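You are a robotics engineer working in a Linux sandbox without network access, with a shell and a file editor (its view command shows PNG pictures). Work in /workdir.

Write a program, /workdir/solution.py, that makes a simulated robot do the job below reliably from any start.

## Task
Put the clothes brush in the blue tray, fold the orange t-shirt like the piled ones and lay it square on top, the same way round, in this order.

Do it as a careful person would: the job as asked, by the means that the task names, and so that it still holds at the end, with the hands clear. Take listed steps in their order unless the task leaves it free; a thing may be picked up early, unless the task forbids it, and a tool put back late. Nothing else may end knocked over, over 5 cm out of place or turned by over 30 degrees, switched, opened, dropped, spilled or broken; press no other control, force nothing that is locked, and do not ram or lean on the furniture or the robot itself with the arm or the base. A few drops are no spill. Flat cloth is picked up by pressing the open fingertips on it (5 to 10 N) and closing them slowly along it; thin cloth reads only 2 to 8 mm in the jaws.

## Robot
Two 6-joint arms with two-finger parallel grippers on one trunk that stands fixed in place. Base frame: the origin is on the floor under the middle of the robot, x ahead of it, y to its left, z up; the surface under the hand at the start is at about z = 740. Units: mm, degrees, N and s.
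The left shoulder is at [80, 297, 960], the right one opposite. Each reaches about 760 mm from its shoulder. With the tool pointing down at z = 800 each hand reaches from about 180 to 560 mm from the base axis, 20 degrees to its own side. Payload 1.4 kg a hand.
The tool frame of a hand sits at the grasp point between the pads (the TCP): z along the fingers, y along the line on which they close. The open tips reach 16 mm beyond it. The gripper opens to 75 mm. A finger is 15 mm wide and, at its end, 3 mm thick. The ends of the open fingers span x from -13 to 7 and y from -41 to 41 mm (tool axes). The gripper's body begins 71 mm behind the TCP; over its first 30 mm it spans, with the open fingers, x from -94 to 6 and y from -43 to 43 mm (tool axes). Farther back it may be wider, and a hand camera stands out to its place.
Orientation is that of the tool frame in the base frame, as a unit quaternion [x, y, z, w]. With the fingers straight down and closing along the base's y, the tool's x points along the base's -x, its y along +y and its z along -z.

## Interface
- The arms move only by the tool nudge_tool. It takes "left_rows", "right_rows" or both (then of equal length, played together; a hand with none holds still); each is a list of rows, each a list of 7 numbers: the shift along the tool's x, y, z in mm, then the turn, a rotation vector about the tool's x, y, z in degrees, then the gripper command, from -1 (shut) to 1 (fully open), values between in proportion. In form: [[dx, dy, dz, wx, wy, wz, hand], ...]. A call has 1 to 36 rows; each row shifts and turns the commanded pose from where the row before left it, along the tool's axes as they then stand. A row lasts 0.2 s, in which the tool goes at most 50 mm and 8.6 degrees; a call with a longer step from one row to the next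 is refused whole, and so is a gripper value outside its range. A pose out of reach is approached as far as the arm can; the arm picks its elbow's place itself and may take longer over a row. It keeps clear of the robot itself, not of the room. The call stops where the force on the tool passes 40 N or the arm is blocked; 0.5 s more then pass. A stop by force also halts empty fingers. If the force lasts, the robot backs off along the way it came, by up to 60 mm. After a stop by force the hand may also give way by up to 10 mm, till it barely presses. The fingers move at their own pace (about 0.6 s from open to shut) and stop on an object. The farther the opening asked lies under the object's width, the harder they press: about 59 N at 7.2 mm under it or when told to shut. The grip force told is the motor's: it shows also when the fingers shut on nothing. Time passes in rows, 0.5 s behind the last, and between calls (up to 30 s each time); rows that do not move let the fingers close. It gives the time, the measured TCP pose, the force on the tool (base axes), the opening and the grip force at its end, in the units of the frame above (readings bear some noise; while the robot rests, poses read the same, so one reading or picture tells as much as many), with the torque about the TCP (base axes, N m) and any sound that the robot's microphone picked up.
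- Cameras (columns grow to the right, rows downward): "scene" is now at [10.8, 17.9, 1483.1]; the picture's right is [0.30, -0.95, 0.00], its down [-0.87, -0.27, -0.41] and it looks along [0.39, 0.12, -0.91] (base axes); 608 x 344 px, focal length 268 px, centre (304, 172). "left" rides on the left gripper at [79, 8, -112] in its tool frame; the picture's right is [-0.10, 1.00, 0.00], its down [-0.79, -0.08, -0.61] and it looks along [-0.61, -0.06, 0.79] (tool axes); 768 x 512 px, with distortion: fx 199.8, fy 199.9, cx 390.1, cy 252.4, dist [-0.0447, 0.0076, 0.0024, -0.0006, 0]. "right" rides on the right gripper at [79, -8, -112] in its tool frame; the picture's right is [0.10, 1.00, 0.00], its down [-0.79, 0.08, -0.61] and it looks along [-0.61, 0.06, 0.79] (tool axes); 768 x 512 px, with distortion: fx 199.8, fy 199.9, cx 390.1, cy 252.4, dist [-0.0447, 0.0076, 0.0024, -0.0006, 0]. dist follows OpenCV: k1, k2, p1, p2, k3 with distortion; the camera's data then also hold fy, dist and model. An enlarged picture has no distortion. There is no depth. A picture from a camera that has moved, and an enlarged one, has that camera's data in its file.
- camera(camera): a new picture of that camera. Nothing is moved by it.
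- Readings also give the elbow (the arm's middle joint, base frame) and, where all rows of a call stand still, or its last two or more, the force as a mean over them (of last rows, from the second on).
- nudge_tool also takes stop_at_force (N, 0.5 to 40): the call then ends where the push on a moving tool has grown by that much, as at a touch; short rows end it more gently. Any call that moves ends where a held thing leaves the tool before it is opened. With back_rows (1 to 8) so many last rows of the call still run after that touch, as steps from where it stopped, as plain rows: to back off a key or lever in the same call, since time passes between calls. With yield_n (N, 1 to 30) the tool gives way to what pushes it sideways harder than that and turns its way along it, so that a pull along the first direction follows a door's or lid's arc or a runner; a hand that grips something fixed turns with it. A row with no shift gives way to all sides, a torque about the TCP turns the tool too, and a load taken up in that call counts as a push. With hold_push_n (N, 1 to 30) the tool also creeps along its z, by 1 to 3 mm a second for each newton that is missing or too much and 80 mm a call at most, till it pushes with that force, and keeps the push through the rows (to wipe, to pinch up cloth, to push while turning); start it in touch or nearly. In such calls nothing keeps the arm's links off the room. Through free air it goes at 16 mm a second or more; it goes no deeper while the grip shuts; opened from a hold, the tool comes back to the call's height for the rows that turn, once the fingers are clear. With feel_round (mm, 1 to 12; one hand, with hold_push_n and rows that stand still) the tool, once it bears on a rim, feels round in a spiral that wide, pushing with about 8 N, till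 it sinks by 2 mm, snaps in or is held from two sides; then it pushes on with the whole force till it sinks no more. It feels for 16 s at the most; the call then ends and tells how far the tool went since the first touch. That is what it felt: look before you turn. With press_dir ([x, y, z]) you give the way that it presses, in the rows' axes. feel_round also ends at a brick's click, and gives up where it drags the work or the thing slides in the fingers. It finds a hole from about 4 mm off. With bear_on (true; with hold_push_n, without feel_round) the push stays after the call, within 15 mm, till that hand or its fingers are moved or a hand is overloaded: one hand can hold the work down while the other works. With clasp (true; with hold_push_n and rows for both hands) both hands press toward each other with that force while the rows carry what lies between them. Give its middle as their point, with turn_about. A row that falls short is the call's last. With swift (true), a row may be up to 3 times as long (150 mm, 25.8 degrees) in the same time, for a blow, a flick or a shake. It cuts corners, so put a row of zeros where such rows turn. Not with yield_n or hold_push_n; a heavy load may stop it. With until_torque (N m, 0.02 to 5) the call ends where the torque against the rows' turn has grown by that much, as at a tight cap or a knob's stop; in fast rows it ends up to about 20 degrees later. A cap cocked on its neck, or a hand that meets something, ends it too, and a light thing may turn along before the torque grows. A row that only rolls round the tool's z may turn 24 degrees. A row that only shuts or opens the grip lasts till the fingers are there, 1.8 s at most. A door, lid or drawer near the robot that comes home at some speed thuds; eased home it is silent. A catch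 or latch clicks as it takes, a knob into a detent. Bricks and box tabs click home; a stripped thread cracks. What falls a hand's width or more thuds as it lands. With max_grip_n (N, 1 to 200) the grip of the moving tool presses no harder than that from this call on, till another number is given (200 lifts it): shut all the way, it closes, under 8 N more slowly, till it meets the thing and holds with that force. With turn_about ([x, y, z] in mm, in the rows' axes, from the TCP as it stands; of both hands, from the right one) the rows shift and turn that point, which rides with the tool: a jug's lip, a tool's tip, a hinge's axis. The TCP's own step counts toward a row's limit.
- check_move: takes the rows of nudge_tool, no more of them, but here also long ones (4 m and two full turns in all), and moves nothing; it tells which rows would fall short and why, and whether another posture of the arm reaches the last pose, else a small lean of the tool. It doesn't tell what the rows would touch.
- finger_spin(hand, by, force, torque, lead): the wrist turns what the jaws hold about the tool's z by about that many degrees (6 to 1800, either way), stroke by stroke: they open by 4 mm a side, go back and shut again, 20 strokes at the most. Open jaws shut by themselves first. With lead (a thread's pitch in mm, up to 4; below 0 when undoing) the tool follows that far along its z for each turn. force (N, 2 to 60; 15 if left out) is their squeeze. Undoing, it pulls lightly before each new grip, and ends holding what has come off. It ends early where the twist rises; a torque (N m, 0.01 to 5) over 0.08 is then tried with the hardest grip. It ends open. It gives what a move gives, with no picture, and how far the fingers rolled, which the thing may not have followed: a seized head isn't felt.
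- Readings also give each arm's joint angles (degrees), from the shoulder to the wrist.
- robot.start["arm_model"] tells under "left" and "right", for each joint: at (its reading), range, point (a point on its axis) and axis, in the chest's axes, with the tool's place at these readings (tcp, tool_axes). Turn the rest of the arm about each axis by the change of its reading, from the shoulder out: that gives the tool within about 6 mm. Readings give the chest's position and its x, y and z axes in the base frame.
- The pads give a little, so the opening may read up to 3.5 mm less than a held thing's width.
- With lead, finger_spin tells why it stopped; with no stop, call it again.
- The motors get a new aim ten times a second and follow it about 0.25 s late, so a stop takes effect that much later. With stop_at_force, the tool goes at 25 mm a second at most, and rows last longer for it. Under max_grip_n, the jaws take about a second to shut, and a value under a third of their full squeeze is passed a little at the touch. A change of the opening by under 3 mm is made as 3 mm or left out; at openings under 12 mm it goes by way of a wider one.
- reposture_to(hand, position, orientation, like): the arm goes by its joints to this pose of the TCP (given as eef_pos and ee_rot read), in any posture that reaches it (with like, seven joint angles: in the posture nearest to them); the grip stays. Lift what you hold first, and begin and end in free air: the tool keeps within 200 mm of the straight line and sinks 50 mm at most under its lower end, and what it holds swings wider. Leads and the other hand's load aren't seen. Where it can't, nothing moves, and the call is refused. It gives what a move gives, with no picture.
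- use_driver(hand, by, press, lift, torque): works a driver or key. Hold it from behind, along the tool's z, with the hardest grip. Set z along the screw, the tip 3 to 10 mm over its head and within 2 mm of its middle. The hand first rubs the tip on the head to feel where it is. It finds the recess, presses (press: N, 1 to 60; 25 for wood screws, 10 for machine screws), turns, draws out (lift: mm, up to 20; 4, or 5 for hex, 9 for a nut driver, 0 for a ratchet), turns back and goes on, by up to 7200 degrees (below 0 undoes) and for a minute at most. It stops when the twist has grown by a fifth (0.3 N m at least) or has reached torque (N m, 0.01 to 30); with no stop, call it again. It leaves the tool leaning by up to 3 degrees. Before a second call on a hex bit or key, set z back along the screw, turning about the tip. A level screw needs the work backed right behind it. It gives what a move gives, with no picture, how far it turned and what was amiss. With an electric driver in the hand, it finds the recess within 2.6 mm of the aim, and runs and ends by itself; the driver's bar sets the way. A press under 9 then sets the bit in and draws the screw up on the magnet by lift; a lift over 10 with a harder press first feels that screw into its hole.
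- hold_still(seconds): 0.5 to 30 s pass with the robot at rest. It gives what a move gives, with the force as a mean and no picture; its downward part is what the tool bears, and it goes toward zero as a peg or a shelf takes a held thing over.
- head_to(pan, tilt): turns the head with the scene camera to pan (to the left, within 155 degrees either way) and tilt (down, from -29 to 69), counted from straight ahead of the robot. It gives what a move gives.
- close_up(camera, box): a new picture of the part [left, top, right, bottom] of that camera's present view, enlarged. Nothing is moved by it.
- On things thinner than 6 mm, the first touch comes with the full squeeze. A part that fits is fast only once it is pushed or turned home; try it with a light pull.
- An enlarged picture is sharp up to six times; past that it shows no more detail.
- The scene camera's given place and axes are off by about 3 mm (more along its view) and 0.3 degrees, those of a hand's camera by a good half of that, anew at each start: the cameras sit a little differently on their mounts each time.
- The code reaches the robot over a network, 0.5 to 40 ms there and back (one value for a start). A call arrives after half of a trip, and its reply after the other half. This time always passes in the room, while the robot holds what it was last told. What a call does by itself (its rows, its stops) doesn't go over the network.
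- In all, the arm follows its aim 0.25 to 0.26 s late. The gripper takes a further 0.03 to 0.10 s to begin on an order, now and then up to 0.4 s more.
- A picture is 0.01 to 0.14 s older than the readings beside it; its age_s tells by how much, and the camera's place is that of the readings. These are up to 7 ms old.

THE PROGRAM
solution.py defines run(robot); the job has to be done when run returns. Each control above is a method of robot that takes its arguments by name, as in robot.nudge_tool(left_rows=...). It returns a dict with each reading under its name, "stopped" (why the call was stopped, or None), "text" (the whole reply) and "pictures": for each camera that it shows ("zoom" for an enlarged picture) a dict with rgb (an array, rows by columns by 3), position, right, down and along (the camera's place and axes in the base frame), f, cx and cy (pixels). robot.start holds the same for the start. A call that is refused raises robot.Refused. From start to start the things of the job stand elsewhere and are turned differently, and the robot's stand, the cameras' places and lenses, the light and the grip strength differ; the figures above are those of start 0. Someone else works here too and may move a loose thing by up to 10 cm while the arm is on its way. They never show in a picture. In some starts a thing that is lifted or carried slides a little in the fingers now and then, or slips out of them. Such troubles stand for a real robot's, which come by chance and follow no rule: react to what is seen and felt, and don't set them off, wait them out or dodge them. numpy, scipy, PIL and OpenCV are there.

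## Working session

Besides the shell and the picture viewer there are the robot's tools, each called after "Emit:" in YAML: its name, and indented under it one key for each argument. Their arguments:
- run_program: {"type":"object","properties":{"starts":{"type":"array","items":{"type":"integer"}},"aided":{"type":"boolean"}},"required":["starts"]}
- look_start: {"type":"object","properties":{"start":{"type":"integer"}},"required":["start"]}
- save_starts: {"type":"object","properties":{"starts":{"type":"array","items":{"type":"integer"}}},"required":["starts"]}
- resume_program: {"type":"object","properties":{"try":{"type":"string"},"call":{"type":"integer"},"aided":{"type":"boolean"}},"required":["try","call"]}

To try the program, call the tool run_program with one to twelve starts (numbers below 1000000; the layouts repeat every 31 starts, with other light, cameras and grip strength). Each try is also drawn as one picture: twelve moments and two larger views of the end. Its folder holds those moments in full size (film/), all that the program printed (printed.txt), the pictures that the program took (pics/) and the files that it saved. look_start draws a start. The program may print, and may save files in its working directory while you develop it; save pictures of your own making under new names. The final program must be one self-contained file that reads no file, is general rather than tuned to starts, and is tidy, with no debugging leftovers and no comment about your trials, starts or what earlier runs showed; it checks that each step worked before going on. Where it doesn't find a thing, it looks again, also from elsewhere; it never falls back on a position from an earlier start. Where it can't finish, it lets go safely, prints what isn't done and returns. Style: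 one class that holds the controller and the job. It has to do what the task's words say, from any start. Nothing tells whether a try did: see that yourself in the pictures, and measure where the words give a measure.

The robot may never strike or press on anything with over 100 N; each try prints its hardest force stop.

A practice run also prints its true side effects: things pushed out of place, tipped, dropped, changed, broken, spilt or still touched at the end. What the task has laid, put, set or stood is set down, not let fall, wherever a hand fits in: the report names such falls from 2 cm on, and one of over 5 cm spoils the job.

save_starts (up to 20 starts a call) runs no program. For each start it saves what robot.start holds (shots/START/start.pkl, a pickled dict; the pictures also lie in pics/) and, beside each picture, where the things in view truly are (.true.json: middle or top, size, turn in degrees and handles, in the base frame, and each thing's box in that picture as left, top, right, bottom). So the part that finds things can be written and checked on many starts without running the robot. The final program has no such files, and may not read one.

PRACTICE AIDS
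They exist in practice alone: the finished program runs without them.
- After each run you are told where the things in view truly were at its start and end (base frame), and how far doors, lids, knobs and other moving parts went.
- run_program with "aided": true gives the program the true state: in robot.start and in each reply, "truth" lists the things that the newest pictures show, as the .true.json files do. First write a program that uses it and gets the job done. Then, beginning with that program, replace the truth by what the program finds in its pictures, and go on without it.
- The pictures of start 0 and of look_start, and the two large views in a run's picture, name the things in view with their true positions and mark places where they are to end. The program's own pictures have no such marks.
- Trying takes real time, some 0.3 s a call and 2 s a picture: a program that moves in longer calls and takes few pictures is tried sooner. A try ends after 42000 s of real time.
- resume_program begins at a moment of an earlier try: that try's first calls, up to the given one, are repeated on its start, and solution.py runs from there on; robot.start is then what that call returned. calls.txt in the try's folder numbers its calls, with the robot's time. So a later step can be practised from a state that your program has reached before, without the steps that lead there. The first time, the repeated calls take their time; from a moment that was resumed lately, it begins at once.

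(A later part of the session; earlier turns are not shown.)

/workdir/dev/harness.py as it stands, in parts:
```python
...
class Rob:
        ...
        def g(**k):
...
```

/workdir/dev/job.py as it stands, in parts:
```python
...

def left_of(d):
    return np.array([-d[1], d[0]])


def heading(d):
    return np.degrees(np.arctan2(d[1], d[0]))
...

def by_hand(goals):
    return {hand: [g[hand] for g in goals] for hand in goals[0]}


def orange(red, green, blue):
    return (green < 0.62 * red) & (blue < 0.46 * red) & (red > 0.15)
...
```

```bash
cd /workdir/dev; sed -n 420,900p job.py
```

```text
        self.play([here] * 3 + self.raised(here, (12, 30, 55, 80, 105), back=0.6), gap)

    def let_go(self):
        """Sets down whatever the hands hold, opens them and lifts them clear."""
        for hand in HANDS:
            if self.gap[hand] < 1 and self.holds(hand):
                tip, rot = self.pose(hand, self.joints[hand])
                heights = np.arange(tip[2], self.ground(tip[None])[0] + 10, -15.0)
                if len(heights):
                    self.play(self.plan([{hand: (at_height(tip, z), rot)} for z in heights]))
        low = [h for h in HANDS if self.pose(h, self.joints[h])[0][2] < TABLE + 120]
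        if low:
            self.release(low, 60.0)

    def holds(self, hand):
        return self.state[hand + "_grip_width"] > 0.7

    def pinch(self, goals, gap=30.0, force=7.0, z=TABLE + 1):
        """Presses the open fingertips on the cloth at these goals (place, tool axes) and closes them slowly.

        The hands first touch lightly, and their own cameras correct the place. A hand that misses tries again,
        a little farther in. Gives for each hand its tool axes and its correction.
        """
        down = self.reach({h: (at_height(p, z), r) for h, (p, r) in goals.items()}, level=True, force=force)
        above = self.raised(down, (55, 28, 12), level=True)
        self.play(self.transit(above[0]) + above[1:] + [down] + [self.pressed(down, force / 2)] * 2, gap)
        self.joints.update(down)
        if self.moved(self.outline, orange):
            raise Setback("the t-shirt has been moved")
        grips = {}
        for miss in range(3):
            spots = {h: p + 3 * miss * unit(self.outline.mean(0) - p) for h, (p, _) in goals.items() if h not in grips}
            offsets = {h: self.sight_error(h, p) for h, p in spots.items()}
            touch = {h: self.joints[h] for h in spots}
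            down = self.solve({h: (at_height(p + offsets[h], z), goals[h][1]) for h, p in spots.items()},
                              self.joints, level=True, force=force)
            steps = [touch] + self.raised(touch, (16, 16), level=True) + self.raised(down, (16, 16, 6), level=True) + [down]
            gaps = [gap] * (len(steps) + 2) + np.arange(gap - 6, 12, -6).tolist() + [0.0, 0.0]
            self.play(steps + [self.pressed(down, force + 1.5 * miss)] * (len(gaps) - len(steps)), gaps)
            self.joints.update(down)
            grips.update({h: (self.pose(h, q)[1], spots[h] + offsets[h] - goals[h][0])
                          for h, q in down.items() if self.holds(h)})
            empty = {h: q for h, q in down.items() if h not in grips}
            if not empty:
                return grips
            self.play(self.raised(empty, (8, 16, 16, 16, 6), level=True) + [empty] + [self.pressed(empty, force / 2)] * 2,
                      [0.0] * 2 + [gap] * 6)
            self.joints.update(empty)
        self.release(goals)
        raise Setback("the pinch missed the cloth")

    def slide(self, spots, motion, angle, detour=0.0, force=4.0):
        """Presses open hands on the cloth at these spots (place, yaw) and takes it along by a motion that turns by angle.

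        Cloth turns under a hand more easily while it travels, so the way may bow out to the left by detour.
        """
        start = np.mean([p for p, _ in spots.values()], 0)
        shift = placed(motion, start) - start
        tilts = {h: 0.0 if detour else max(self.tilt_for(h, p), self.tilt_for(h, placed(motion, p)))
                 for h, (p, _) in spots.items()}
        waypoints = []
        for s in np.linspace(0, 1, int(max(abs(angle) / 4.5, (np.linalg.norm(shift) + 2 * detour) / 12)) + 3):
            carrier = frame(start + shift * s + [0, detour * np.sin(np.pi * s)], angle * s)
            waypoints.append({h: (at_height(placed(carrier, p - start), TABLE + 4), facing(yaw + angle * s, tilts[h]))
                              for h, (p, yaw) in spots.items()})
        steps = self.plan(waypoints, self.reach(waypoints[0], level=True, force=force), level=True, force=force)
        above = self.raised(steps[0], (15, 55), level=True)
        presses = [self.pressed(step, force) for step in steps]
        self.play(self.transit(above[1]) + [above[0], steps[0], presses[0]], 75.0)
        self.play(presses + [steps[-1]] + self.raised(steps[-1], (20, 50, 80)))

    # ------------------------------------------------------------------ pictures

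    @staticmethod
    def project(picture, points):
        ray = np.asarray(points, float) - picture["position"]
        depth = np.maximum(ray @ picture["along"], 1.0)
        x, y = ray @ picture["right"] / depth, ray @ picture["down"] / depth
        k1, k2, p1, p2, _ = picture.get("dist", np.zeros(5))
        square = x * x + y * y
        radial = 1 + k1 * square + k2 * square ** 2
        return np.stack([picture["cx"] + picture["f"] * (x * radial + 2 * p1 * x * y + p2 * (square + 2 * x * x)),
                         picture["cy"] + picture["f"] * (y * radial + 2 * p2 * x * y + p1 * (square + 2 * y * y))], -1)

    def photograph(self, view=VIEWS[0], xs=(180, 850), ys=(-590, 600)):
        """An enlarged picture of this part of the table, with the head at this pan and tilt."""
        if view != self.view:
            self.view, self.state = view, self.robot.head_to(pan=view[0], tilt=view[1])
            self.scene = self.robot.camera(camera="scene")["pictures"]["scene"]
        pixels = self.project(self.scene, [[x, y, TABLE] for x in xs for y in ys])
        size = self.scene["rgb"].shape[1::-1]
        box = np.r_[np.clip(pixels.min(0), 0, size), np.clip(pixels.max(0), 0, size)]
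        return self.robot.close_up(camera="scene", box=box.tolist())["pictures"]["zoom"]

    def from_above(self, picture, z, xs=MAP_X, ys=MAP_Y):
        """The picture as a map of the plane at height z, 1 mm a cell: red, green and blue, with the table as white."""
        def colours(x, y):
            x, y = np.meshgrid(x, y, indexing="ij")
            pixels = self.project(picture, np.stack([x, y, np.full(x.shape, z)], -1)).astype(np.float32) - 0.5
            return cv2.remap(picture["rgb"], pixels[..., 0], pixels[..., 1], cv2.INTER_LINEAR).astype(np.float32)

        sample = colours(np.arange(200, 800, 5), np.arange(-480, 500, 5)).reshape(-1, 3)
        brightness = sample.min(1)
        white = np.median(sample[brightness >= np.percentile(brightness[brightness > 0], 75)], 0)
        return cv2.GaussianBlur(colours(np.arange(*xs), np.arange(*ys)) / white, (0, 0), 1.0).transpose(2, 0, 1)

    def sight_error(self, hand, spot, window=60, play=24):
        """How far the hand, which touches the table, must move to be at this spot of the shirt's mapped outline."""
        picture, (x, y) = self.robot.camera(camera=hand)["pictures"][hand], np.round(spot).astype(int)
        tip, slant = self.read_tip(hand), abs(self.aim[hand][1][2, 0])
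        view = self.from_above(picture, tip[2] + 2 - 10 * slant, (x - window, x + window + 1), (y - window, y + window + 1))
        table = (view.min(0) > 0.35) & (view.min(0) > 0.7 * view.max(0))
        wide = window + play
        mapped = np.zeros((2 * wide + 1,) * 2, np.float32)
        cv2.fillPoly(mapped, [np.round(self.outline - [x - wide, y - wide])[:, ::-1].astype(np.int32)], 2.0)
        mapped = (mapped - 1) * (np.arange(x - wide, x + wide + 1) > HIDDEN + 4).astype(np.float32)[:, None]
        seen = (orange(*view).astype(np.float32) - table) * (np.arange(x - window, x + window + 1) > HIDDEN + 12)[:, None]
        shifts = np.stack(np.meshgrid(*[np.arange(play, -play - 1, -1.0)] * 2, indexing="ij"), -1)
        score = cv2.matchTemplate(mapped, seen.astype(np.float32), cv2.TM_CCORR) - 0.6 * np.sum(shifts ** 2, -1)
        return shifts[np.unravel_index(np.argmax(score), score.shape)] + 0.6 * (spot - tip[:2])

    def search(self, name, finder):
        """What the finder makes of a picture of the table, from the first view in which it finds anything."""
        self.park()
        for view in VIEWS:
            found = finder(self.photograph(view))
            if found is not None:
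                return found
        raise Halt(f"the {name} cannot be found")

    def find_box(self, picture, colour, size, z):
        """The outline of the patch of this colour, in the right arm's reach, that is most like a box of this size."""
        found = [o for o in outlines(colour(*self.from_above(picture, z)), 0.5 * size[0] * size[1])
                 if np.linalg.norm(o.mean(0) - self.shoulder("right")) < 770]
        misfits = [np.abs(np.array(box_of(o)[1:]) - size - 3).max() for o in found]
        return found[int(np.argmin(misfits))] if found and min(misfits) < 32 else None

    def find_things(self, picture, names):
        """Notes the frames of these things; gives their outlines, or None if one of them is not seen."""
        kinds = dict(brush=(brown, BRUSH_SIZE, TABLE + 23), tray=(bluish, TRAY_SIZE, TABLE + 14),
                     pile=(orange, FOLDED_SIZE, TABLE + 22))
        found = {name: self.find_box(picture, *kinds[name]) for name in names}
        if any(o is None for o in found.values()):
            return None
        self.things.update({name: box_of(o, 0 if name == "pile" else None)[0] for name, o in found.items()})
        return found

    def moved(self, outline, colour, z=TABLE + 5):
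        """Whether the thing that had this outline now shows outside it; a hand may hide some of it."""
        beside = cv2.distanceTransform(1 - filled(outline), cv2.DIST_L2, 3)
        for patch in outlines(colour(*self.from_above(self.photograph(self.view), z)), 150):
            spread = beside[filled(patch) > 0]
            on_pile = colour is orange and self.on_pile(patch.mean(0))
            if not on_pile and spread.min() < 70 and np.sum(spread > 8) > 250:
                return True
        return False

    def on_pile(self, point):
        return np.all(np.abs(local(self.things["pile"], point)) < np.array(FOLDED_SIZE) / 2 + 20)

    def follow_pile(self, picture):
        """Brings the pile's frame up to date, if the picture shows all of the pile."""
        for outline in outlines(orange(*self.from_above(picture, TABLE + 22)), 40000):
            box, *size = box_of(outline, 0)
            near = np.linalg.norm(box[:2, 2] - self.things["pile"][:2, 2]) < 130
            if near and np.abs(np.subtract(size, FOLDED_SIZE)).max() < 15:
                self.things["pile"] = box

    def find_shirt(self, picture):
        self.follow_pile(picture)
        found = [o for o in outlines(orange(*self.from_above(picture, TABLE + 5)), 25000) if not self.on_pile(o.mean(0))]
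        return max(found, key=area, default=None)

    def inspect_pile(self, z):
        """The outline of the pile and the frame of the white print on its top, which lies at height z."""
        self.park()
        x, y = self.things["pile"][:2, 2]
        picture = self.photograph(VIEWS[0], (x - 190, x + 240), (y - 240, y + 200))
        red, green, blue = self.from_above(picture, z)
        patches = [o for o in outlines(orange(red, green, blue), 30000) if self.on_pile(o.mean(0))]
        if not patches:
            raise Halt("the pile cannot be found")
        outline = max(patches, key=area)
        inside = cv2.distanceTransform(filled(outline), cv2.DIST_L2, 3) > 28
        weights = np.maximum(blue - np.median(blue[inside]) - 0.1, 0)[inside]
        if weights.sum() < 100:
            return outline, None
        points = np.argwhere(inside) + [MAP_X[0], MAP_Y[0]]
        line = np.linalg.eigh(np.cov(points.T, aweights=weights))[1][:, 1]
        return outline, frame(np.average(points, 0, weights), wrapped(heading(line) - 90, 180))

    def follow_shirt(self, motion=np.eye(3)):
        """Looks at the shirt and moves its frame along with the stretches of its outline that have not changed."""
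        before, self.outline = self.outline, self.search("t-shirt", self.find_shirt)
        self.shirt = register(before, self.outline, motion) @ self.shirt

    def edge(self, side, low, high):
        """How far the shirt reaches out to this side between two values of u."""
        u, v = local(self.shirt, self.outline).T
        return np.max(side * v[(u > low) & (u < high)], initial=0.0)

    # ------------------------------------------------------------------ the job

    def run(self):
        steps = [("put the brush in the tray", self.stow_brush), ("fold the t-shirt", self.fold_shirt),
                 ("lay the t-shirt on the pile", self.stack_shirt)]
        try:
            while steps:
                steps[0][1]()
                steps.pop(0)
        except (Halt, Setback, self.robot.Refused) as trouble:
            print("Not done: " + "; ".join(name for name, _ in steps) + f" ({trouble}).")
            try:
                self.let_go()
                self.park()
            except (Setback, self.robot.Refused) as further:
                print(f"The hands could not be parked ({further}).")

    def attempt(self, action, *arguments):
        try:
            action(*arguments)
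        except Setback:
            self.let_go()

    def stow_brush(self):
        for _ in range(7):
            seen = self.search("brush, tray or pile", lambda p: self.find_things(p, ("brush", "tray", "pile")))
            ends = local(self.things["tray"], placed(self.things["brush"], [[-60, 0], [60, 0]]))
            if np.all(np.abs(ends) < np.array(TRAY_SIZE) / 2 - [3, 15]):
                return
            self.attempt(self.move_brush, seen)
        raise Halt("the brush does not stay in the tray")

    def hold_over(self, thing, spot, z):
        """The right hand's joints with its fingertips at this spot, closing across the thing."""
        options = []
        for yaw in (bearing(thing), bearing(thing) + 180):
            wish = facing(yaw)
            joints = self.reach({"right": (at_height(spot, z), wish)})
            tip, rot = self.pose("right", joints["right"])
            misfit = np.linalg.norm(tip - at_height(spot, z)) + np.degrees(np.linalg.norm(rotvec(rot.T @ wish)))
            options.append((misfit + 5 * abs(joints["right"][5]), joints))
        return min(options, key=lambda o: o[0])[1]

    def move_brush(self, seen):
        """Takes the brush to the tray, or back to where it lay if the tray has been moved meanwhile."""
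        brush, tray = self.things["brush"], self.things["tray"]
        grasp = self.hold_over(brush, brush[:2, 2], TABLE + 5)
        outward = unit(tray[:2, 2] - self.shoulder("right")) * 0.3 * self.tilt_for("right", tray[:2, 2])
        place = self.hold_over(tray, tray[:2, 2] + outward, TABLE + 4)
        from_table, from_tray = ([q] + self.raised(q, (8, 16, 26, 40, 60, 85)) for q in (grasp, place))
        self.play(self.transit(from_table[-1]), 75.0)
        if self.moved(seen["brush"], brown, TABLE + 23):
            raise Setback("the brush has been moved")
        self.play(from_table[-2::-1] + [grasp] * 2)
        self.play([grasp] * 3, 0.0)
        if abs(self.state["right_grip_width"] - BRUSH_SIZE[1]) > 8:
            raise Setback("the brush is not in the jaws")
        self.play(from_table[1:])
        self.play(self.transit(from_tray[-1], TABLE + 90))
        if not self.holds("right"):
            raise Setback("the brush has slipped out")
        way = from_tray
        if self.moved(seen["tray"], bluish, TABLE + 14):
            way = from_table
            self.play(self.transit(way[-1], TABLE + 90))
        self.play(way[-2::-1] + [way[0]])
        self.release(["right"], 54.0)

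    def fold_shirt(self):
        self.measure_shirt()
        self.fold_side(1)
        x, y = placed(self.shirt, self.cuffs[-1]) - self.shoulder("left")
        if np.hypot(x, y) > 700:
            closer = self.shirt[:2, 2] + [0, -y - np.sqrt(max(670 ** 2 - x ** 2, 300 ** 2))]
            self.move_shirt(closer, {"left": (370, 20), "right": (100, 20)})
        self.fold_side(-1)
        self.centre_line()
        hem = np.array([max(245.0, self.front + 5), self.lane(125)])
        for tolerance in (15, 35):
            if np.linalg.norm(self.shirt[:2, 2] - hem) > tolerance or abs(bearing(self.shirt)) > tolerance / 3:
                self.move_shirt(hem, {"left": (360, -15), "right": (100, -40)}, 0.0)
        self.fold_in_half()

    def lane(self, half_width):
        """How far to the left the shirt's middle must lie to keep this clear of the pile and the tray."""
        corners = np.array([[1, 1], [1, -1], [-1, 1], [-1, -1]]) / 2
        edge = max(placed(self.things[name], corners * size)[:, 1].max()
                   for name, size in (("pile", FOLDED_SIZE), ("tray", TRAY_SIZE)))
        return max(70.0, edge + half_width)

    def measure_shirt(self):
        """Sets the frame of the flat shirt by its sleeves' tips and its hem."""
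        self.outline = self.search("t-shirt", self.find_shirt)
        left, right = self.outline[np.argmax(self.outline[:, 1])], self.outline[np.argmin(self.outline[:, 1])]
        chest = frame((left + right) / 2, heading(left - right) - 90)
        u, v = local(chest, self.outline).T
        self.shirt = chest @ frame([np.median(u[(u < u.min() + 25) & (v < 0) & (v > -150)]), 0], 0)
        self.front = self.shirt[0, 2] - 42
        self.cuffs = {side: local(self.shirt, outermost(self.outline, toward(bearing(self.shirt) + side * 70), 13))
                      for side in (1, -1)}

    def move_shirt(self, hem, spots, ahead=None):
        """Slides the shirt, pressed at these places on it, till its hem is at this place."""
        way = hem - self.shirt[:2, 2]
        goal = frame(hem + 8 * unit(way), bearing(self.shirt) if ahead is None else ahead)
        motion = goal @ np.linalg.inv(self.shirt)
        yaws = {"left": -10, "right": 20}
        self.attempt(self.slide, {h: (placed(self.shirt, p), yaws[h]) for h, p in spots.items()}, motion, bearing(motion))
        self.follow_shirt(motion)

    def fold_side(self, side):
        """Folds one side in with the left hand: first the corner of the hem, then the sleeve."""
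        half = self.edge(side, 20, 60)
        for miss in range(4):
            if self.edge(side, 5, 45) < half - 25:
                break
            inset = 12 + 3 * miss
            corner = placed(self.shirt, [24, side * (self.edge(side, 20, 28) - inset)])
            self.attempt(self.flip, side, corner, [24, side * (2 * HEM_LINE[side] - half + inset)], 0, 0, 0.8)
            self.follow_shirt()
        for miss in range(4):
            if self.edge(side, 250, 520) < 160:
                break
            u, v = self.cuffs[side]
            cuff = outermost(self.outline, toward(bearing(self.shirt) + side * 85), 13 + 3 * miss)
            self.attempt(self.flip, side, cuff, [u, 2 * side * SLEEVE_LINE[side] - v], 35, -25, 0.65)
            self.follow_shirt()
        if self.edge(side, 0, 520) > 160:
            raise Halt("a side of the t-shirt does not stay folded")

    def flip(self, side, start, goal, yaw_start, yaw_end, rise):
        """Pinches the cloth at start and lays it over, in an arc, at the place goal on the shirt."""
        end, ahead = placed(self.shirt, goal), bearing(self.shirt)
        outward = toward(ahead + side * 90)
        wish = facing(ahead + side * yaw_start, self.tilt_for("left", start, -14))
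        first, offset = self.pinch({"left": (start, wish)})["left"]
        last = lean(outward, 45) @ facing(ahead + side * yaw_end, self.tilt_for("left", end, -5))
        radius = abs((start - end) @ outward) / 2
        arc = [{"left": (at_height(start + offset + (end - start) * (1 - np.cos(np.pi * s)) / 2,
                                   TABLE + 4 + 14 * s + rise * radius * np.sin(np.pi * s)), blend(first, last, s))}
               for s in np.linspace(0, 1, int(radius / 14) + 5)[1:]]
        self.play(self.plan(arc))
        self.release(["left"])

    def centre_line(self):
        """Sets the shirt's frame on the middle of the strip that it has become; gives the strip's length."""
        for _ in range(2):
            spots = np.linspace(25, 430, 10)
            middles = [(self.edge(1, u - 3, u + 3) - self.edge(-1, u - 3, u + 3)) / 2 for u in spots]
            slope, offset = np.polyfit(spots, middles, 1)
            self.shirt = self.shirt @ frame([0, offset], np.degrees(slope))
        u, v = local(self.shirt, self.outline).T
        hem = np.median(u[(u < 60) & (np.abs(v) < 70)])
        self.shirt = self.shirt @ frame([hem, 0], 0)
        return u.max() - hem

    def fold_in_half(self):
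        for _ in range(4):
            length = box_of(self.outline, bearing(self.shirt))[1]
            if abs(length - FOLDED_SIZE[0]) < 50:
                return
            if length < 400:
                break
            self.attempt(self.lay_hem_on_collar)
            self.outline = self.search("t-shirt", self.find_shirt)
        raise Halt("the t-shirt does not fold in half")

    def lay_hem_on_collar(self, lift=245.0):
        """Lifts the hem by both corners, sees where that leaves the collar, and lays the hem there."""
        length, ahead = self.centre_line(), bearing(self.shirt)
        across = {"left": self.edge(1, 10, 30) - 20, "right": 20 - self.edge(-1, 10, 30)}
        tilts, farther = {"left": -15, "right": 25}, {"left": 0, "right": 5}
        u, v = local(self.shirt, self.outline).T
        grips = self.pinch({h: (placed(self.shirt, [u[np.abs(v - a) < 8].min() + 12, a]), facing(ahead + 90, tilts[h]))
                            for h, a in across.items()})

        def both(along, height, pitch=10):
            return {h: (at_height(placed(self.shirt, [along, across[h]]) + offset, TABLE + height),
                        lean(toward(ahead), pitch) @ rot) for h, (rot, offset) in grips.items()}

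        self.play(self.plan([both(12 + 8 * s, lift * s, 10 * s) for s in np.linspace(0, 1, 17)[1:]]))
        end = length - self.collar_drag(0.52 * lift) - 17
        self.play(self.plan([both(end - d, min(lift, 26 + 0.93 * d + 15 * np.sin(np.pi * min(1, d / 240))))
                             for d in np.linspace(end - 20, 8, 19)[1:]]))
        lag = self.shortfall()
        last = {h: (p + lag[h] * [1, 1, 0] + [farther[h], 0, 0], r) for h, (p, r) in both(end, 26).items()}
        self.play(self.plan([last] * 2))
        self.release(HANDS)

    def collar_drag(self, expected):
        """How far lifting the hem has drawn the collar back, judged where the arms hide least of the shoulders."""
        found = outlines(orange(*self.from_above(self.photograph(self.view), TABLE + 5)), 300)
        before, now = local(self.shirt, self.outline), local(self.shirt, np.vstack(found + [np.zeros((1, 2))]))
        tops = [[np.max(p[np.abs(p[:, 1] - v) < 5, 0], initial=0.0) for v in range(-90, 91, 10)] for p in (before, now)]
        seen = np.sort(np.subtract(*tops))[2]
        return seen if abs(seen - expected) < 45 else expected

    def stack_shirt(self):
        for _ in range(3):
            self.turn_round()
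            model = self.inspect_pile(PILE_TOP - 2)[1]
            self.attempt(self.lay_on_pile)
            self.park()
            self.outline = self.find_shirt(self.photograph())
            if self.outline is None:
                return self.check_stack(model)
        raise Halt("the folded t-shirt cannot be picked up")

    def check_stack(self, model):
        outline, top = self.inspect_pile(PILE_TOP + 12)
        if top is None:
            raise Halt("the t-shirt does not lie face up")
        if model is not None and np.linalg.norm(top[:2, 2] - model[:2, 2]) > 55:
            raise Halt("the t-shirt does not lie like the one under it")
        overhang = (np.abs(local(self.things["pile"], outline)).max(0) - np.array(FOLDED_SIZE) / 2).max()
        if overhang > 32 or abs(wrapped(bearing(top) - bearing(self.things["pile"]))) > 15:
            raise Halt("the t-shirt does not lie square on the pile")

    def measure_package(self, expected):
        """Sets the frame of the folded shirt: its middle, with u running from the straight fold to the collar."""
        box, options = box_of(self.outline)[0], []
        for quarter in range(4):
            f = box @ frame([0, 0], 90 * quarter)
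            u, v = local(f, self.outline).T
            spots = np.linspace(v.min(), v.max(), 21)[2:-2]
            near, far = (np.array([pick(u[np.abs(v - s) < 3]) for s in spots]) for pick in (np.min, np.max))
            line = np.polyfit(spots, near, 1)
            doubt = np.std(near - np.polyval(line, spots)) - np.std(far) / 3 + abs(wrapped(bearing(f) - expected)) / 8
            options.append((doubt, f @ frame([0, 0], -np.degrees(line[0]))))
        f = min(options, key=lambda o: o[0])[1]
        points = local(f, self.outline)
        self.shirt = f @ frame((points.min(0) + points.max(0)) / 2, 0)

    def turn_round(self, grip=0.88):
        """Twists the package clockwise under the left hand till its collar points at the robot.

        The cloth follows the hand's turn by the share grip.
        """
        expected = bearing(self.shirt)
        for _ in range(5):
            self.measure_package(expected)
            goal = np.array([max(365.0, self.front + 150), max(40.0, self.things["pile"][1, 2] + 312)])
            missing, centre = wrapped(178 - bearing(self.shirt) + 90) - 90, self.shirt[:2, 2]
            if abs(missing) < 20 and np.linalg.norm(goal - centre) < 60:
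                return
            stroke = np.clip(missing / grip, -220, 220)
            yaw = heading((centre + goal) / 2 - self.shoulder("left")) - stroke / 2
            self.attempt(self.slide, {"left": (centre, yaw)}, frame(goal, stroke) @ frame(-centre, 0), stroke, 120.0)
            self.outline, expected = self.search("t-shirt", self.find_shirt), bearing(self.shirt) + stroke * grip
        raise Halt("the folded t-shirt does not turn round")

    def lay_on_pile(self):
        """Lifts the package by the corners of its fold and lays it on the pile, collar first, toward the robot."""
        package, pile = self.shirt @ frame([0, 0], 180), self.things["pile"]
        u, v = local(package, self.outline).T
        ahead, fold = bearing(package), v[u > u.max() - 60]
        across, tilts = {"left": fold.max() - 22, "right": fold.min() + 22}, {"left": 35, "right": -25}
        spots = {h: placed(package, [u[np.abs(v - a) < 8].max() - 12, a]) for h, a in across.items()}
        grips = self.pinch({h: (p, facing(ahead - 90, tilts[h])) for h, p in spots.items()}, 45.0, 8.0, TABLE + 5)
        middle = np.mean(list(spots.values()), 0)
        hang, final = np.ptp(u) - 22, 57 - np.ptp(u) / 2

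        def both(x, y, z, angle):
            return {h: (at_height(placed(frame([x, y], angle), local(frame(middle, ahead), spots[h])) + offset, z),
                        turn(UP, angle - ahead) @ rot) for h, (rot, offset) in grips.items()}

        def over_pile(along, height):
            return (*placed(pile, [along, 0]), PILE_TOP + height, bearing(pile))

        def spaced(course, shares):
            course = np.array(course, float)
            way = np.r_[0, np.cumsum(np.linalg.norm(np.diff(course[:, :3], axis=0), axis=1))]
            return [both(*(np.interp(s * way[-1], way, c) for c in course.T)) for s in shares]

        # What still hangs forms a catenary, kept taut by the friction of what already lies.
        lying = np.linspace(1, hang - 15, 30)
        pull, free = 0.4 * lying, hang - lying
        progress, heights = (lying + pull * np.arcsinh(free / pull)) / hang, np.hypot(free, pull) - pull
        far = over_pile(final + hang - 6, hang + 25)
        lay = [far] + [over_pile(final + (hang - 6) * (1 - s), z + 22 * s) for s, z in zip(progress, heights)]
```

```bash
cd /workdir/dev; sed -n 895,920p job.py; cat harness.py; cat full.py; cat lg.sh; cat row.py; ls /workdir/runs | tail -20
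```

```text
        # What still hangs forms a catenary, kept taut by the friction of what already lies.
        lying = np.linspace(1, hang - 15, 30)
        pull, free = 0.4 * lying, hang - lying
        progress, heights = (lying + pull * np.arcsinh(free / pull)) / hang, np.hypot(free, pull) - pull
        far = over_pile(final + hang - 6, hang + 25)
        lay = [far] + [over_pile(final + (hang - 6) * (1 - s), z + 22 * s) for s, z in zip(progress, heights)]
        lifted = (*(middle - 40 * toward(ahead)), far[2], ahead)
        lift = [(*middle, TABLE + 5, ahead), (*(middle - 30 * toward(ahead)), TABLE + 90, ahead), lifted]
        eased = (1 - np.cos(np.linspace(0, np.pi, int(np.linalg.norm(np.subtract(far, lifted)[:2]) / 50) + 5)[1:])) / 2
        self.play(self.plan(spaced(lift, [0.04, 0.12, 0.24, 0.38, 0.52, 0.66, 0.8, 0.92, 1])
                            + spaced([lifted, far], eased) + spaced(lay, 1 - np.linspace(1, 0, 17)[1:] ** 1.3)))
        # The opened fingers brush the pinched edge flat.
        lag = self.shortfall()
        sweep = [{h: (p + lag[h] * UP, r) for h, (p, r) in both(*over_pile(final - d, 18)).items()}
                 for d in np.linspace(5, 40, 5)]
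        self.play([dict(self.joints)] * 3 + self.plan(sweep), 35.0)
        self.release(HANDS, 35.0)


def run(robot):
    ShirtFolder(robot).run()
import os,sys,time,pickle,builtins,re,traceback,glob
import job,vis
from job import *
def log(*a):
    with open('log.txt','a') as f: builtins.print(*a,file=f)
def startno(): return int(re.search(r'start(\d+)',os.getcwd())[1])
KEEP=('aim','joints','astray','gap','shirt','outline','front','things','cuffs','rest','arms')
class Rob:
    """counts and logs the calls"""
    def __init__(s,r,n=0): s.r=r; s.start=r.start; s.Refused=r.Refused; s.n=n; s.c=None; s.t0=time.time()
    def __getattr__(s,name):
        f=getattr(s.r,name)
        def g(**k):
            s.n+=1; r=f(**k)
            if name in('nudge_tool','reposture_to'):
                fr=[x.name for x in traceback.extract_stack()[:-1] if x.name not in('play','g','attempt','<lambda>')]
                o=f"{s.n} [{r['clock']:.1f}/{time.time()-s.t0:.0f}] {fr[-1]} {'REPOSTURE ' if name[0]=='r' else ''}{r['stopped'] or ''}"
                for h in HANDS:
                    if h+'_rows' in k or k.get('hand')==h:
                        p=np.array(r[h+'_eef_pos']); R=Rotation.from_quat(r[h+'_ee_rot']).as_matrix()
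                        o+=f" | {h[0]} {np.round(p+R@TIP).astype(int)} z{np.round(R[:,2],2)} F{np.round(r[h+'_contact_force']).astype(int)} w{r[h+'_grip_width']}"
                log(o)
                for l in r['text'].split('\n'):
                    kk=l.split(':')[0]
                    if not any(x in kk for x in ('clock','_eef','_ee_rot','_force','_torque','_grip','_joint','_elbow','joints allow','chest','head pan','_mean','truth','stops so far')): log('      !',l)
            return r
        return g
class Dev(ShirtFolder):
    def __init__(s,robot,resume=None):
        """resume: (try, name of a saved mark)"""
        saved=pickle.load(open(f'/workdir/runs/{resume[0]}/mark_{resume[1]}.pkl','rb')) if resume else None
        R=Rob(robot,saved['n'] if saved else 0)
        if saved: R.start=saved['start']
        ShirtFolder.__init__(s,R); s.k=0; s.nudge=None
        if saved:
            for k in KEEP:
                if k in saved: setattr(s,k,saved[k])
            s.state=saved['state']; s.view=saved['view']; s.scene=saved['scene']
    def mark(s,name):
        strip=lambda d:{k:v for k,v in d.items() if k not in('pictures','truth')}
        d={k:getattr(s,k) for k in KEEP if hasattr(s,k)}; d.update(n=s.robot.n,start=strip(s.robot.start),state=strip(s.state),view=s.view,scene=s.scene)
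        pickle.dump(d,open(f'mark_{name}.pkl','wb')); log('MARK',name,s.robot.n)
    def photograph(s,view=VIEWS[0],*a):
        p=ShirtFolder.photograph(s,view,*a); s.last=p
        fr=[x.name for x in traceback.extract_stack()[:-1] if x.name not in('search','attempt','<lambda>','photograph','follow_shirt')]
        s.k+=1; tag=fr[-1]
        if tag in('moved',): vis.save(f'c{s.k:02d}_{fr[-2]}.png',p['rgb'])
        elif tag in('collar_drag',): vis.save(f'x{s.k:02d}_{tag}.png',p['rgb'])
        elif tag=='inspect_pile': s.draw_pile(p,'print')
        else: vis.save(f'x{s.k:02d}_{tag}.png',vis.topdown(p,170,800,-560,560,z=745,s=1.0))
        return p
    def attempt(s,action,*a):
        try: action(*a)
        except Setback as e: log('SETBACK',action.__name__,e); s.let_go()
    def find_things(s,p,names):
        f=ShirtFolder.find_things(s,p,names)
        log('things',f and {k:(s.things[k][:2,2].round().tolist(),float(round(bearing(s.things[k]),1)),np.round(box_of(f[k])[1:]).tolist()) for k in f}); return f
    def follow_shirt(s,motion=np.eye(3)):
        ShirtFolder.follow_shirt(s,motion); us=[15,70,130,190,250,310,370,420,455]
        log('shirt',s.shirt[:2,2].round(),round(bearing(s.shirt),1),'L',[int(s.edge(1,u-2,u+2)) for u in us],'R',[int(s.edge(-1,u-2,u+2)) for u in us])
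    def search(s,name,finder):
        f=ShirtFolder.search(s,name,finder)
        if name=='t-shirt' and area(f)<75000:
            b=box_of(f); log('package',b[0][:2,2].round(),round(bearing(b[0]),1),np.round(b[1:]),'fill',round(area(f)/b[1]/b[2],3))
        return f
    def collar_drag(s,e):
        r=ShirtFolder.collar_drag(s,e); log('collar drag expected',round(e),'used',round(r)); return r
    def inspect_pile(s,z):
        o,f=ShirtFolder.inspect_pile(s,z); l=local(s.things['pile'],o); h=np.array(FOLDED_SIZE)/2
        log('stack print',f is not None and (local(s.things['pile'],f[:2,2]).round().tolist(),float(round(bearing(f)-bearing(s.things['pile']),1))),'far,left',(l.max(0)-h).round(),'near,right',(-l.min(0)-h).round()); return o,f
    def measure_package(s,e):
        ShirtFolder.measure_package(s,e); log('packframe',s.shirt[:2,2].round(),round(bearing(s.shirt),1),np.ptp(local(s.shirt,s.outline),axis=0).round())
    def measure_shirt(s):
        ShirtFolder.measure_shirt(s); log('flat',s.shirt[:2,2].round(),round(bearing(s.shirt),1))
    def sight_error(s,hand,spot,**k):
        orig=s.from_above; got=[]
        s.from_above=lambda *a:(got.append(orig(*a)),got[-1])[1]
        r=ShirtFolder.sight_error(s,hand,spot,**k); del s.from_above
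        im=np.clip(got[0].transpose(1,2,0)*200,0,255).astype(np.uint8)[::-1,::-1]; im=cv2.resize(im,None,fx=2,fy=2); w=im.shape[0]//2
        for o,col in ((0*r,(0,0,255)),(r,(0,255,0))):
            K=w-2*(s.outline+o-np.round(spot)); cv2.polylines(im,[K[:,::-1].astype(np.int32)],True,col,1)
        cv2.circle(im,(w,w),3,(255,255,0)); vis.save(f'h{s.k:02d}_{hand}.png',im); log('sight',hand,np.round(spot),r.round()); return r
    def fold_shirt(s): s.mark('flat'); ShirtFolder.fold_shirt(s)
    def fold_in_half(s): s.mark('strip'); ShirtFolder.fold_in_half(s)
    def turn_round(s): s.mark('half'); ShirtFolder.turn_round(s); s.mark('turned')
    def pile_picture(s,name='pile',park=True):
        park and s.park(); c=s.things['pile'][:2,2]
        px=s.project(s.scene,[[c[0]+x,c[1]+y,TABLE+30] for x in(-170,190) for y in(-180,180)]); size=s.scene['rgb'].shape[1::-1]
        p=s.robot.close_up(camera='scene',box=np.r_[np.clip(px.min(0),0,size),np.clip(px.max(0),0,size)].tolist())['pictures']['zoom']
        s.draw_pile(p,name)
    def draw_pile(s,p,name):
        c=s.things['pile'][:2,2]; x0,x1,y0,y1=int(c[0])-160,int(c[0])+170,int(c[1])-160,int(c[1])+160
        im=vis.topdown(p,x0,x1,y0,y1,z=795,s=1.5,grid=False).copy()
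        K=placed(s.things['pile'],np.array([[1,1],[1,-1],[-1,-1],[-1,1]])/2*FOLDED_SIZE)
        cv2.polylines(im,[np.c_[(y1-K[:,1])*1.5,(x1-K[:,0])*1.5].astype(np.int32)],True,(0,255,0),1)
        s.k+=1; vis.save(f'x{s.k:02d}_{name}.png',im)
    def top_view(s):
        c=s.things['pile'][:2,2]
        q=s.reach({'right':(np.array([c[0]+40,c[1],930.]),facing(0,-15))}); s.play(s.transit(q),75.)
        p=s.robot.camera(camera='right')['pictures']['right']
        x0,x1,y0,y1=int(c[0])-160,int(c[0])+170,int(c[1])-160,int(c[1])+160
        v=s.from_above(p,783,(x0,x1),(y0,y1)); m=cv2.morphologyEx(orange(*v).astype(np.uint8),cv2.MORPH_OPEN,np.ones((3,3),np.uint8))
        cs=[k for k in cv2.findContours(m,cv2.RETR_EXTERNAL,cv2.CHAIN_APPROX_NONE)[0] if cv2.contourArea(k)>300]
        X,Y=np.meshgrid(np.arange(x0,x1,2/3),np.arange(y0,y1,2/3),indexing='ij'); px=s.project(p,np.stack([X,Y,X*0+783],-1)).astype(np.float32)-0.5
        im=np.ascontiguousarray(cv2.remap(p['rgb'],px[...,0],px[...,1],cv2.INTER_CUBIC)[::-1,::-1])
        if cs:
            o=np.vstack(cs)[:,0,::-1]+np.array([x0,y0],float); f=s.things['pile']; l=local(f,o); f=f@frame((l.min(0)+l.max(0))/2,0)
            b=box_of(o,0); log('TOP size',np.ptp(l,axis=0).round(),'box',np.round(b[1:]),'angle',round(bearing(b[0])-bearing(f),1),'cam',np.round(p['position']-[*c,0]))
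            K=placed(f,np.array([[1,1],[1,-1],[-1,-1],[-1,1]])/2*FOLDED_SIZE)
            cv2.polylines(im,[np.c_[(y1-K[:,1])*1.5,(x1-K[:,0])*1.5].astype(np.int32)],True,(0,255,0),1)
        s.k+=1; vis.save(f'x{s.k:02d}_top.png',im); s.park()
    def bye(s):
        s.park(); s.robot.head_to(pan=80,tilt=-20)
    def snap(s,name,box=((150,800),(-560,400))):
        px=s.project(s.scene,[[x,y,TABLE] for x in box[0] for y in box[1]]); size=s.scene['rgb'].shape[1::-1]
        p=s.robot.close_up(camera='scene',box=np.r_[np.clip(px.min(0),0,size),np.clip(px.max(0),0,size)].tolist())['pictures']['zoom']
        s.k+=1; vis.save(f'x{s.k:02d}_{name}.png',p['rgb'])
    def see(s): s.outline=s.search('t-shirt',s.find_shirt)
def variant(first): return int(os.path.basename(os.getcwd())[:3])-first
import sys; sys.path.insert(0,'/workdir/dev')
from harness import *
def run(robot):
    c=Dev(robot); c.run(); c.pile_picture(); c.top_view()
# lg.sh RUN : short logs
for d in /workdir/runs/$1_*; do echo "== $(basename $d) $(cat $d/printed.txt | head -3)"; grep -E "^(${2:-shirt|sight|package|packframe|SETBACK|TOP|stack| +!})" $d/log.txt | sed -e 's/\. / /g; s/\.\]/]/g; s/  */ /g; s/, /,/g' | cut -c1-130; done
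import sys,glob,cv2,numpy as np,os
# row.py run starts pattern x0 x1 y0 y1 scale [cols]: the maps (x 170..800, y -560..560) of each start, one row a start
run,starts,pat=sys.argv[1],sys.argv[2],sys.argv[3].split(','); x0,x1,y0,y1=map(int,sys.argv[4:8]); sc=float(sys.argv[8]); cols=int(sys.argv[9]) if len(sys.argv)>9 else 0
ds=sorted(glob.glob(f'/workdir/runs/{run}_start*')) if starts=='all' else [d for s in starts.split(',') for r in run.split(',') for d in glob.glob(f'/workdir/runs/{r}_start{s}')]
rows=[]; H,W=int((x1-x0)*sc),int((y1-y0)*sc)
for d in ds:
    r=[]
    fs=[]
    for p in pat:
        last=p.endswith('$'); g=sorted(glob.glob(f'{d}/x*{p.rstrip("$")}*.png')); fs+=g[-1:] if last else g
    for f in sorted(set(fs)):
        im=cv2.imread(f)
        if im.shape[:2]==(630,1120): im=im[800-x1:800-x0,560-y1:560-y0]
        im=np.clip(im*(205/np.percentile(im,92)),0,255).astype(np.uint8)
        k=min(H/im.shape[0],W/im.shape[1]); im=cv2.resize(im,(min(W,round(im.shape[1]*k)),min(H,round(im.shape[0]*k))),interpolation=cv2.INTER_AREA); im=np.pad(im,((0,H-im.shape[0]),(0,W-im.shape[1]),(0,0)))
        cv2.putText(im,os.path.basename(d).replace('_start',':')+' '+os.path.basename(f)[1:9],(3,12),0,0.42,(0,0,0),1); r.append(im)
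    rows.append(r)
if cols: a=[i for r in rows for i in r]; rows=[a[i:i+cols] for i in range(0,len(a),cols)]
n=max(map(len,rows)); cv2.imwrite('/workdir/dev/t.png',np.vstack([np.hstack(r+[np.zeros((H,W,3),np.uint8)]*(n-len(r))) for r in rows]))
024_start508
024_start512
025_start529
025_start531
025_start536
025_start539
025_start545
025_start551
026_start551
027_start551
028_start551
029_start551
030_start551
031_start551
032_start559
032_start563
032_start568
032_start574
032_start579
032_start586
```

```bash
cd /workdir/runs; for s in 559 563 568 574 579 586; do echo "== $s"; grep -E "MARK|TOP|pinch|PINCH" 032_start$s/log.txt | tail -8 | cut -c1-220; done; ls 032_start563 032_start563/film | head -80
```

```text
== 559
MARK strip 55
56 [130.0/665] pinch  | l [257 157 746] z[ 0.   -0.27 -0.96] F[-2  2 11] w30.0 | r [252  19 744] z[ 0.03  0.41 -0.91] F[0 0 4] w30.3
60 [138.6/760] pinch  | l [251 153 745] z[ 0.01 -0.29 -0.96] F[-1  0 10] w3.7 | r [256  13 743] z[ 0.05  0.44 -0.9 ] F[ 0 -1  6] w5.2
MARK half 67
MARK turned 73
75 [187.8/1148] pinch  | l [514 122 748] z[-0.12 -0.55 -0.83] F[-1  1  5] w45.1 | r [480 -40 746] z[ 0.01  0.27 -0.96] F[ 1 -1  4] w44.8
79 [197.8/1326] pinch  | l [502 120 747] z[-0.15 -0.56 -0.81] F[1 1 9] w5.9 | r [469 -42 743] z[-0.01  0.28 -0.96] F[-2  0  7] w5.2
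TOP size [260. 230.] box [258. 227.] angle -2.9 cam [ -10.  -10. 1076.]
== 563
57 [119.9/592] pinch  | l [289 147 747] z[ 0.02 -0.28 -0.96] F[-1  2 10] w2.2 | r [283   6 750] z[ 0.04  0.42 -0.91] F[-1 -1 10] w4.3
MARK half 64
MARK turned 69
71 [165.3/947] pinch  | l [552 181 752] z[ 0.01 -0.57 -0.82] F[-2  1  5] w45.0 | r [547  16 749] z[ 0.51 -0.25 -0.82] F[-1 -1  5] w45.0
75 [175.3/1095] pinch  | l [547 188 746] z[ 0.01 -0.58 -0.81] F[3 0 7] w3.7 | r [564  -4 748] z[ 0.52 -0.27 -0.81] F[-3  0  8] w0.0
76 [177.8/1134] pinch  | r [565  -5 749] z[ 0.52 -0.27 -0.81] F[-4 -2  7] w45.0
78 [186.8/1265] pinch  | r [554   8 747] z[ 0.52 -0.27 -0.81] F[ 2  1 10] w4.7
TOP size [250. 274.] box [244. 276.] angle -10.7 cam [ -37.  -15. 1061.]
== 568
MARK strip 58
59 [151.6/831] pinch  | l [261 150 743] z[-0.   -0.25 -0.97] F[0 0 4] w30.1 | r [264   6 750] z[ 0.02  0.42 -0.91] F[ 0 -1 11] w30.4
63 [165.1/978] pinch  | l [255 151 741] z[ 0.01 -0.25 -0.97] F[0 0 4] w4.0 | r [258  26 751] z[ 0.03  0.44 -0.9 ] F[ 0 -2 14] w2.8
MARK half 70
MARK turned 76
78 [214.2/1411] pinch  | l [503 113 750] z[-0.05 -0.57 -0.82] F[0 0 5] w45.0 | r [478 -49 755] z[ 0.03  0.36 -0.93] F[ 0 -1  6] w44.6
82 [223.5/1564] pinch  | l [486 117 745] z[-0.12 -0.58 -0.81] F[1 1 9] w6.2 | r [464 -42 753] z[ 0.    0.4  -0.91] F[-1 -2 10] w6.5
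TOP size [254. 255.] box [250. 256.] angle 2.2 cam [ -25.   -9. 1068.]
== 574
MARK strip 56
57 [149.3/682] pinch  | l [263 147 743] z[ 0.01 -0.26 -0.97] F[0 2 6] w30.0 | r [265   6 751] z[ 0.01  0.43 -0.91] F[-2 -3 14] w30.3
61 [153.5/725] pinch  | l [256 146 742] z[ 0.02 -0.27 -0.96] F[0 0 6] w3.0 | r [259   4 750] z[ 0.03  0.45 -0.89] F[ 0 -1 12] w2.2
MARK half 68
MARK turned 74
76 [201.9/1064] pinch  | l [491 142 746] z[-0.01 -0.57 -0.82] F[1 1 6] w45.1 | r [489 -29 753] z[ 0.03  0.43 -0.9 ] F[-1 -1  5] w44.8
80 [211.1/1230] pinch  | l [477 139 745] z[-0.05 -0.58 -0.81] F[-3  1  8] w5.5 | r [475 -27 751] z[-0.01  0.44 -0.9 ] F[-1 -3 10] w7.8
TOP size [273. 241.] box [259. 238.] angle -11.1 cam [ -27.    2. 1070.]
== 579
MARK strip 70
71 [175.5/962] pinch  | l [272 152 749] z[ 0.01 -0.27 -0.96] F[-2  3 13] w30.4 | r [265   7 749] z[ 0.02  0.43 -0.9 ] F[ 0 -2  8] w30.2
75 [184.1/1067] pinch  | l [270 145 749] z[ 0.04 -0.28 -0.96] F[-1  2 12] w8.0 | r [259   3 747] z[ 0.03  0.44 -0.9 ] F[ 1  0 11] w3.2
MARK half 82
MARK turned 88
90 [233.2/1497] pinch  | l [519 129 750] z[-0.1  -0.55 -0.83] F[1 0 5] w45.0 | r [485 -41 750] z[ 0.03  0.44 -0.9 ] F[-1 -1  5] w44.6
94 [243.1/1621] pinch  | l [508 128 749] z[-0.13 -0.56 -0.82] F[-1  1  9] w4.2 | r [474 -42 746] z[ 0.01  0.46 -0.89] F[-1 -1  7] w7.8
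TOP size [264. 246.] box [250. 246.] angle -6.5 cam [ -28.   -7. 1070.]
== 586
MARK strip 52
53 [135.1/677] pinch  | l [268 171 742] z[ 0.   -0.25 -0.97] F[1 0 3] w30.0 | r [266  25 746] z[ 0.02  0.41 -0.91] F[ 0 -1  6] w30.4
57 [140.4/733] pinch  | l [270 170 742] z[ 0.01 -0.26 -0.97] F[1 0 6] w3.1 | r [269  25 745] z[ 0.03  0.42 -0.91] F[0 0 7] w2.7
MARK half 64
MARK turned 69
71 [186.1/1111] pinch  | l [500 162 749] z[-0.11 -0.55 -0.83] F[-1  1  5] w44.9 | r [463  -4 744] z[-0.02  0.27 -0.96] F[2 0 4] w44.9
75 [196.4/1293] pinch  | l [490 166 747] z[-0.14 -0.58 -0.81] F[0 0 9] w7.8 | r [449   2 743] z[-0.04  0.28 -0.96] F[0 0 8] w6.2
TOP size [262. 238.] box [264. 224.] angle 5.4 cam [ -27.  -15. 1070.]
032_start563:
c02_move_brush.png
c03_move_brush.png
c06_pinch.png
c08_pinch.png
c10_pinch.png
c12_pinch.png
c15_pinch.png
c21_pinch.png
calls.txt
film
film.png
h06_left.png
h08_left.png
h10_left.png
h12_left.png
h15_left.png
h15_right.png
h21_left.png
h21_right.png
log.txt
mark_flat.pkl
mark_half.pkl
mark_strip.pkl
mark_turned.pkl
pics
printed.txt
solution.py
x01_stow_brush.png
x04_stow_brush.png
x05_measure_shirt.png
x07_fold_side.png
x09_fold_side.png
x11_fold_side.png
x13_fold_side.png
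x14_move_shirt.png
x16_collar_drag.png
x17_fold_in_half.png
x18_turn_round.png
x20_print.png
x22_stack_shirt.png
x24_print.png
x25_pile.png
x26_top.png

032_start563/film:
00_0s.png
01_11s.png
02_34s.png
03_49s.png
04_63s.png
05_87s.png
06_100s.png
07_124s.png
08_142s.png
09_159s.png
10_198s.png
11_210s.png
```

```bash
cd /workdir/dev; cat ed.py; python - <<'E'
s=open('job.py').read()
s=s.replace('''def left_of(d):
    return np.array([-d[1], d[0]])


''','').replace('''def by_hand(goals):
    return {hand: [g[hand] for g in goals] for hand in goals[0]}


''','')
open('job.py','w').write(s)
E
grep -n "left_of\|by_hand" *.py | head; cp job.py job_v5.py; cp job.py ../solution.py; python row.py 032 all 'fold_in_half,turn_round$,top' 170 560 -140 250 0.75 6
```

```text
class Ed:
    def __init__(s,f): s.f=f; s.s=open(f).read()
    def rep(s,a,b): assert a in s.s,a; s.s=s.s.replace(a,b)
    def between(s,a,b,new): i=s.s.index(a); j=s.s.index(b,i); s.s=s.s[:i]+new+s.s[j:]
    def save(s): open(s.f,'w').write(s.s)
core.py:35:def left_of(d):
core_old.py:31:def left_of(d):
exp.py:57:    u=(K-O)@U; v=(K-O)@left_of(U); return np.array([side*np.max(side*v[np.abs(u-a)<2]) for a in us])
exp.py:59:    a=K[np.argmax(K[:,1])]; b=K[np.argmin(K[:,1])]; W=unit(a-b); U=-left_of(W); O=(a+b)/2
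exp.py:64:    if abs(U@U0)<0.707: U=left_of(U); w,h=h,w
exp.py:65:    U=U*np.sign(U@U0); W=left_of(U); O=np.array([cx,cy])-U*w/2
exp.py:67:    O=O+W*m[1]; U=unit(U+W*m[0]); W=left_of(U)
exp.py:83:    W0=left_of(U0); tip=K[np.argmax(side*K@W0)]
exp.py:86:    m=np.polyfit((E-tip)@U0,(E-tip)@W0,1); U=unit(U0+m[0]*W0); W=left_of(U)
exp.py:139:    if abs(U@U0)<0.707: U=left_of(U); w,h=h,w
```

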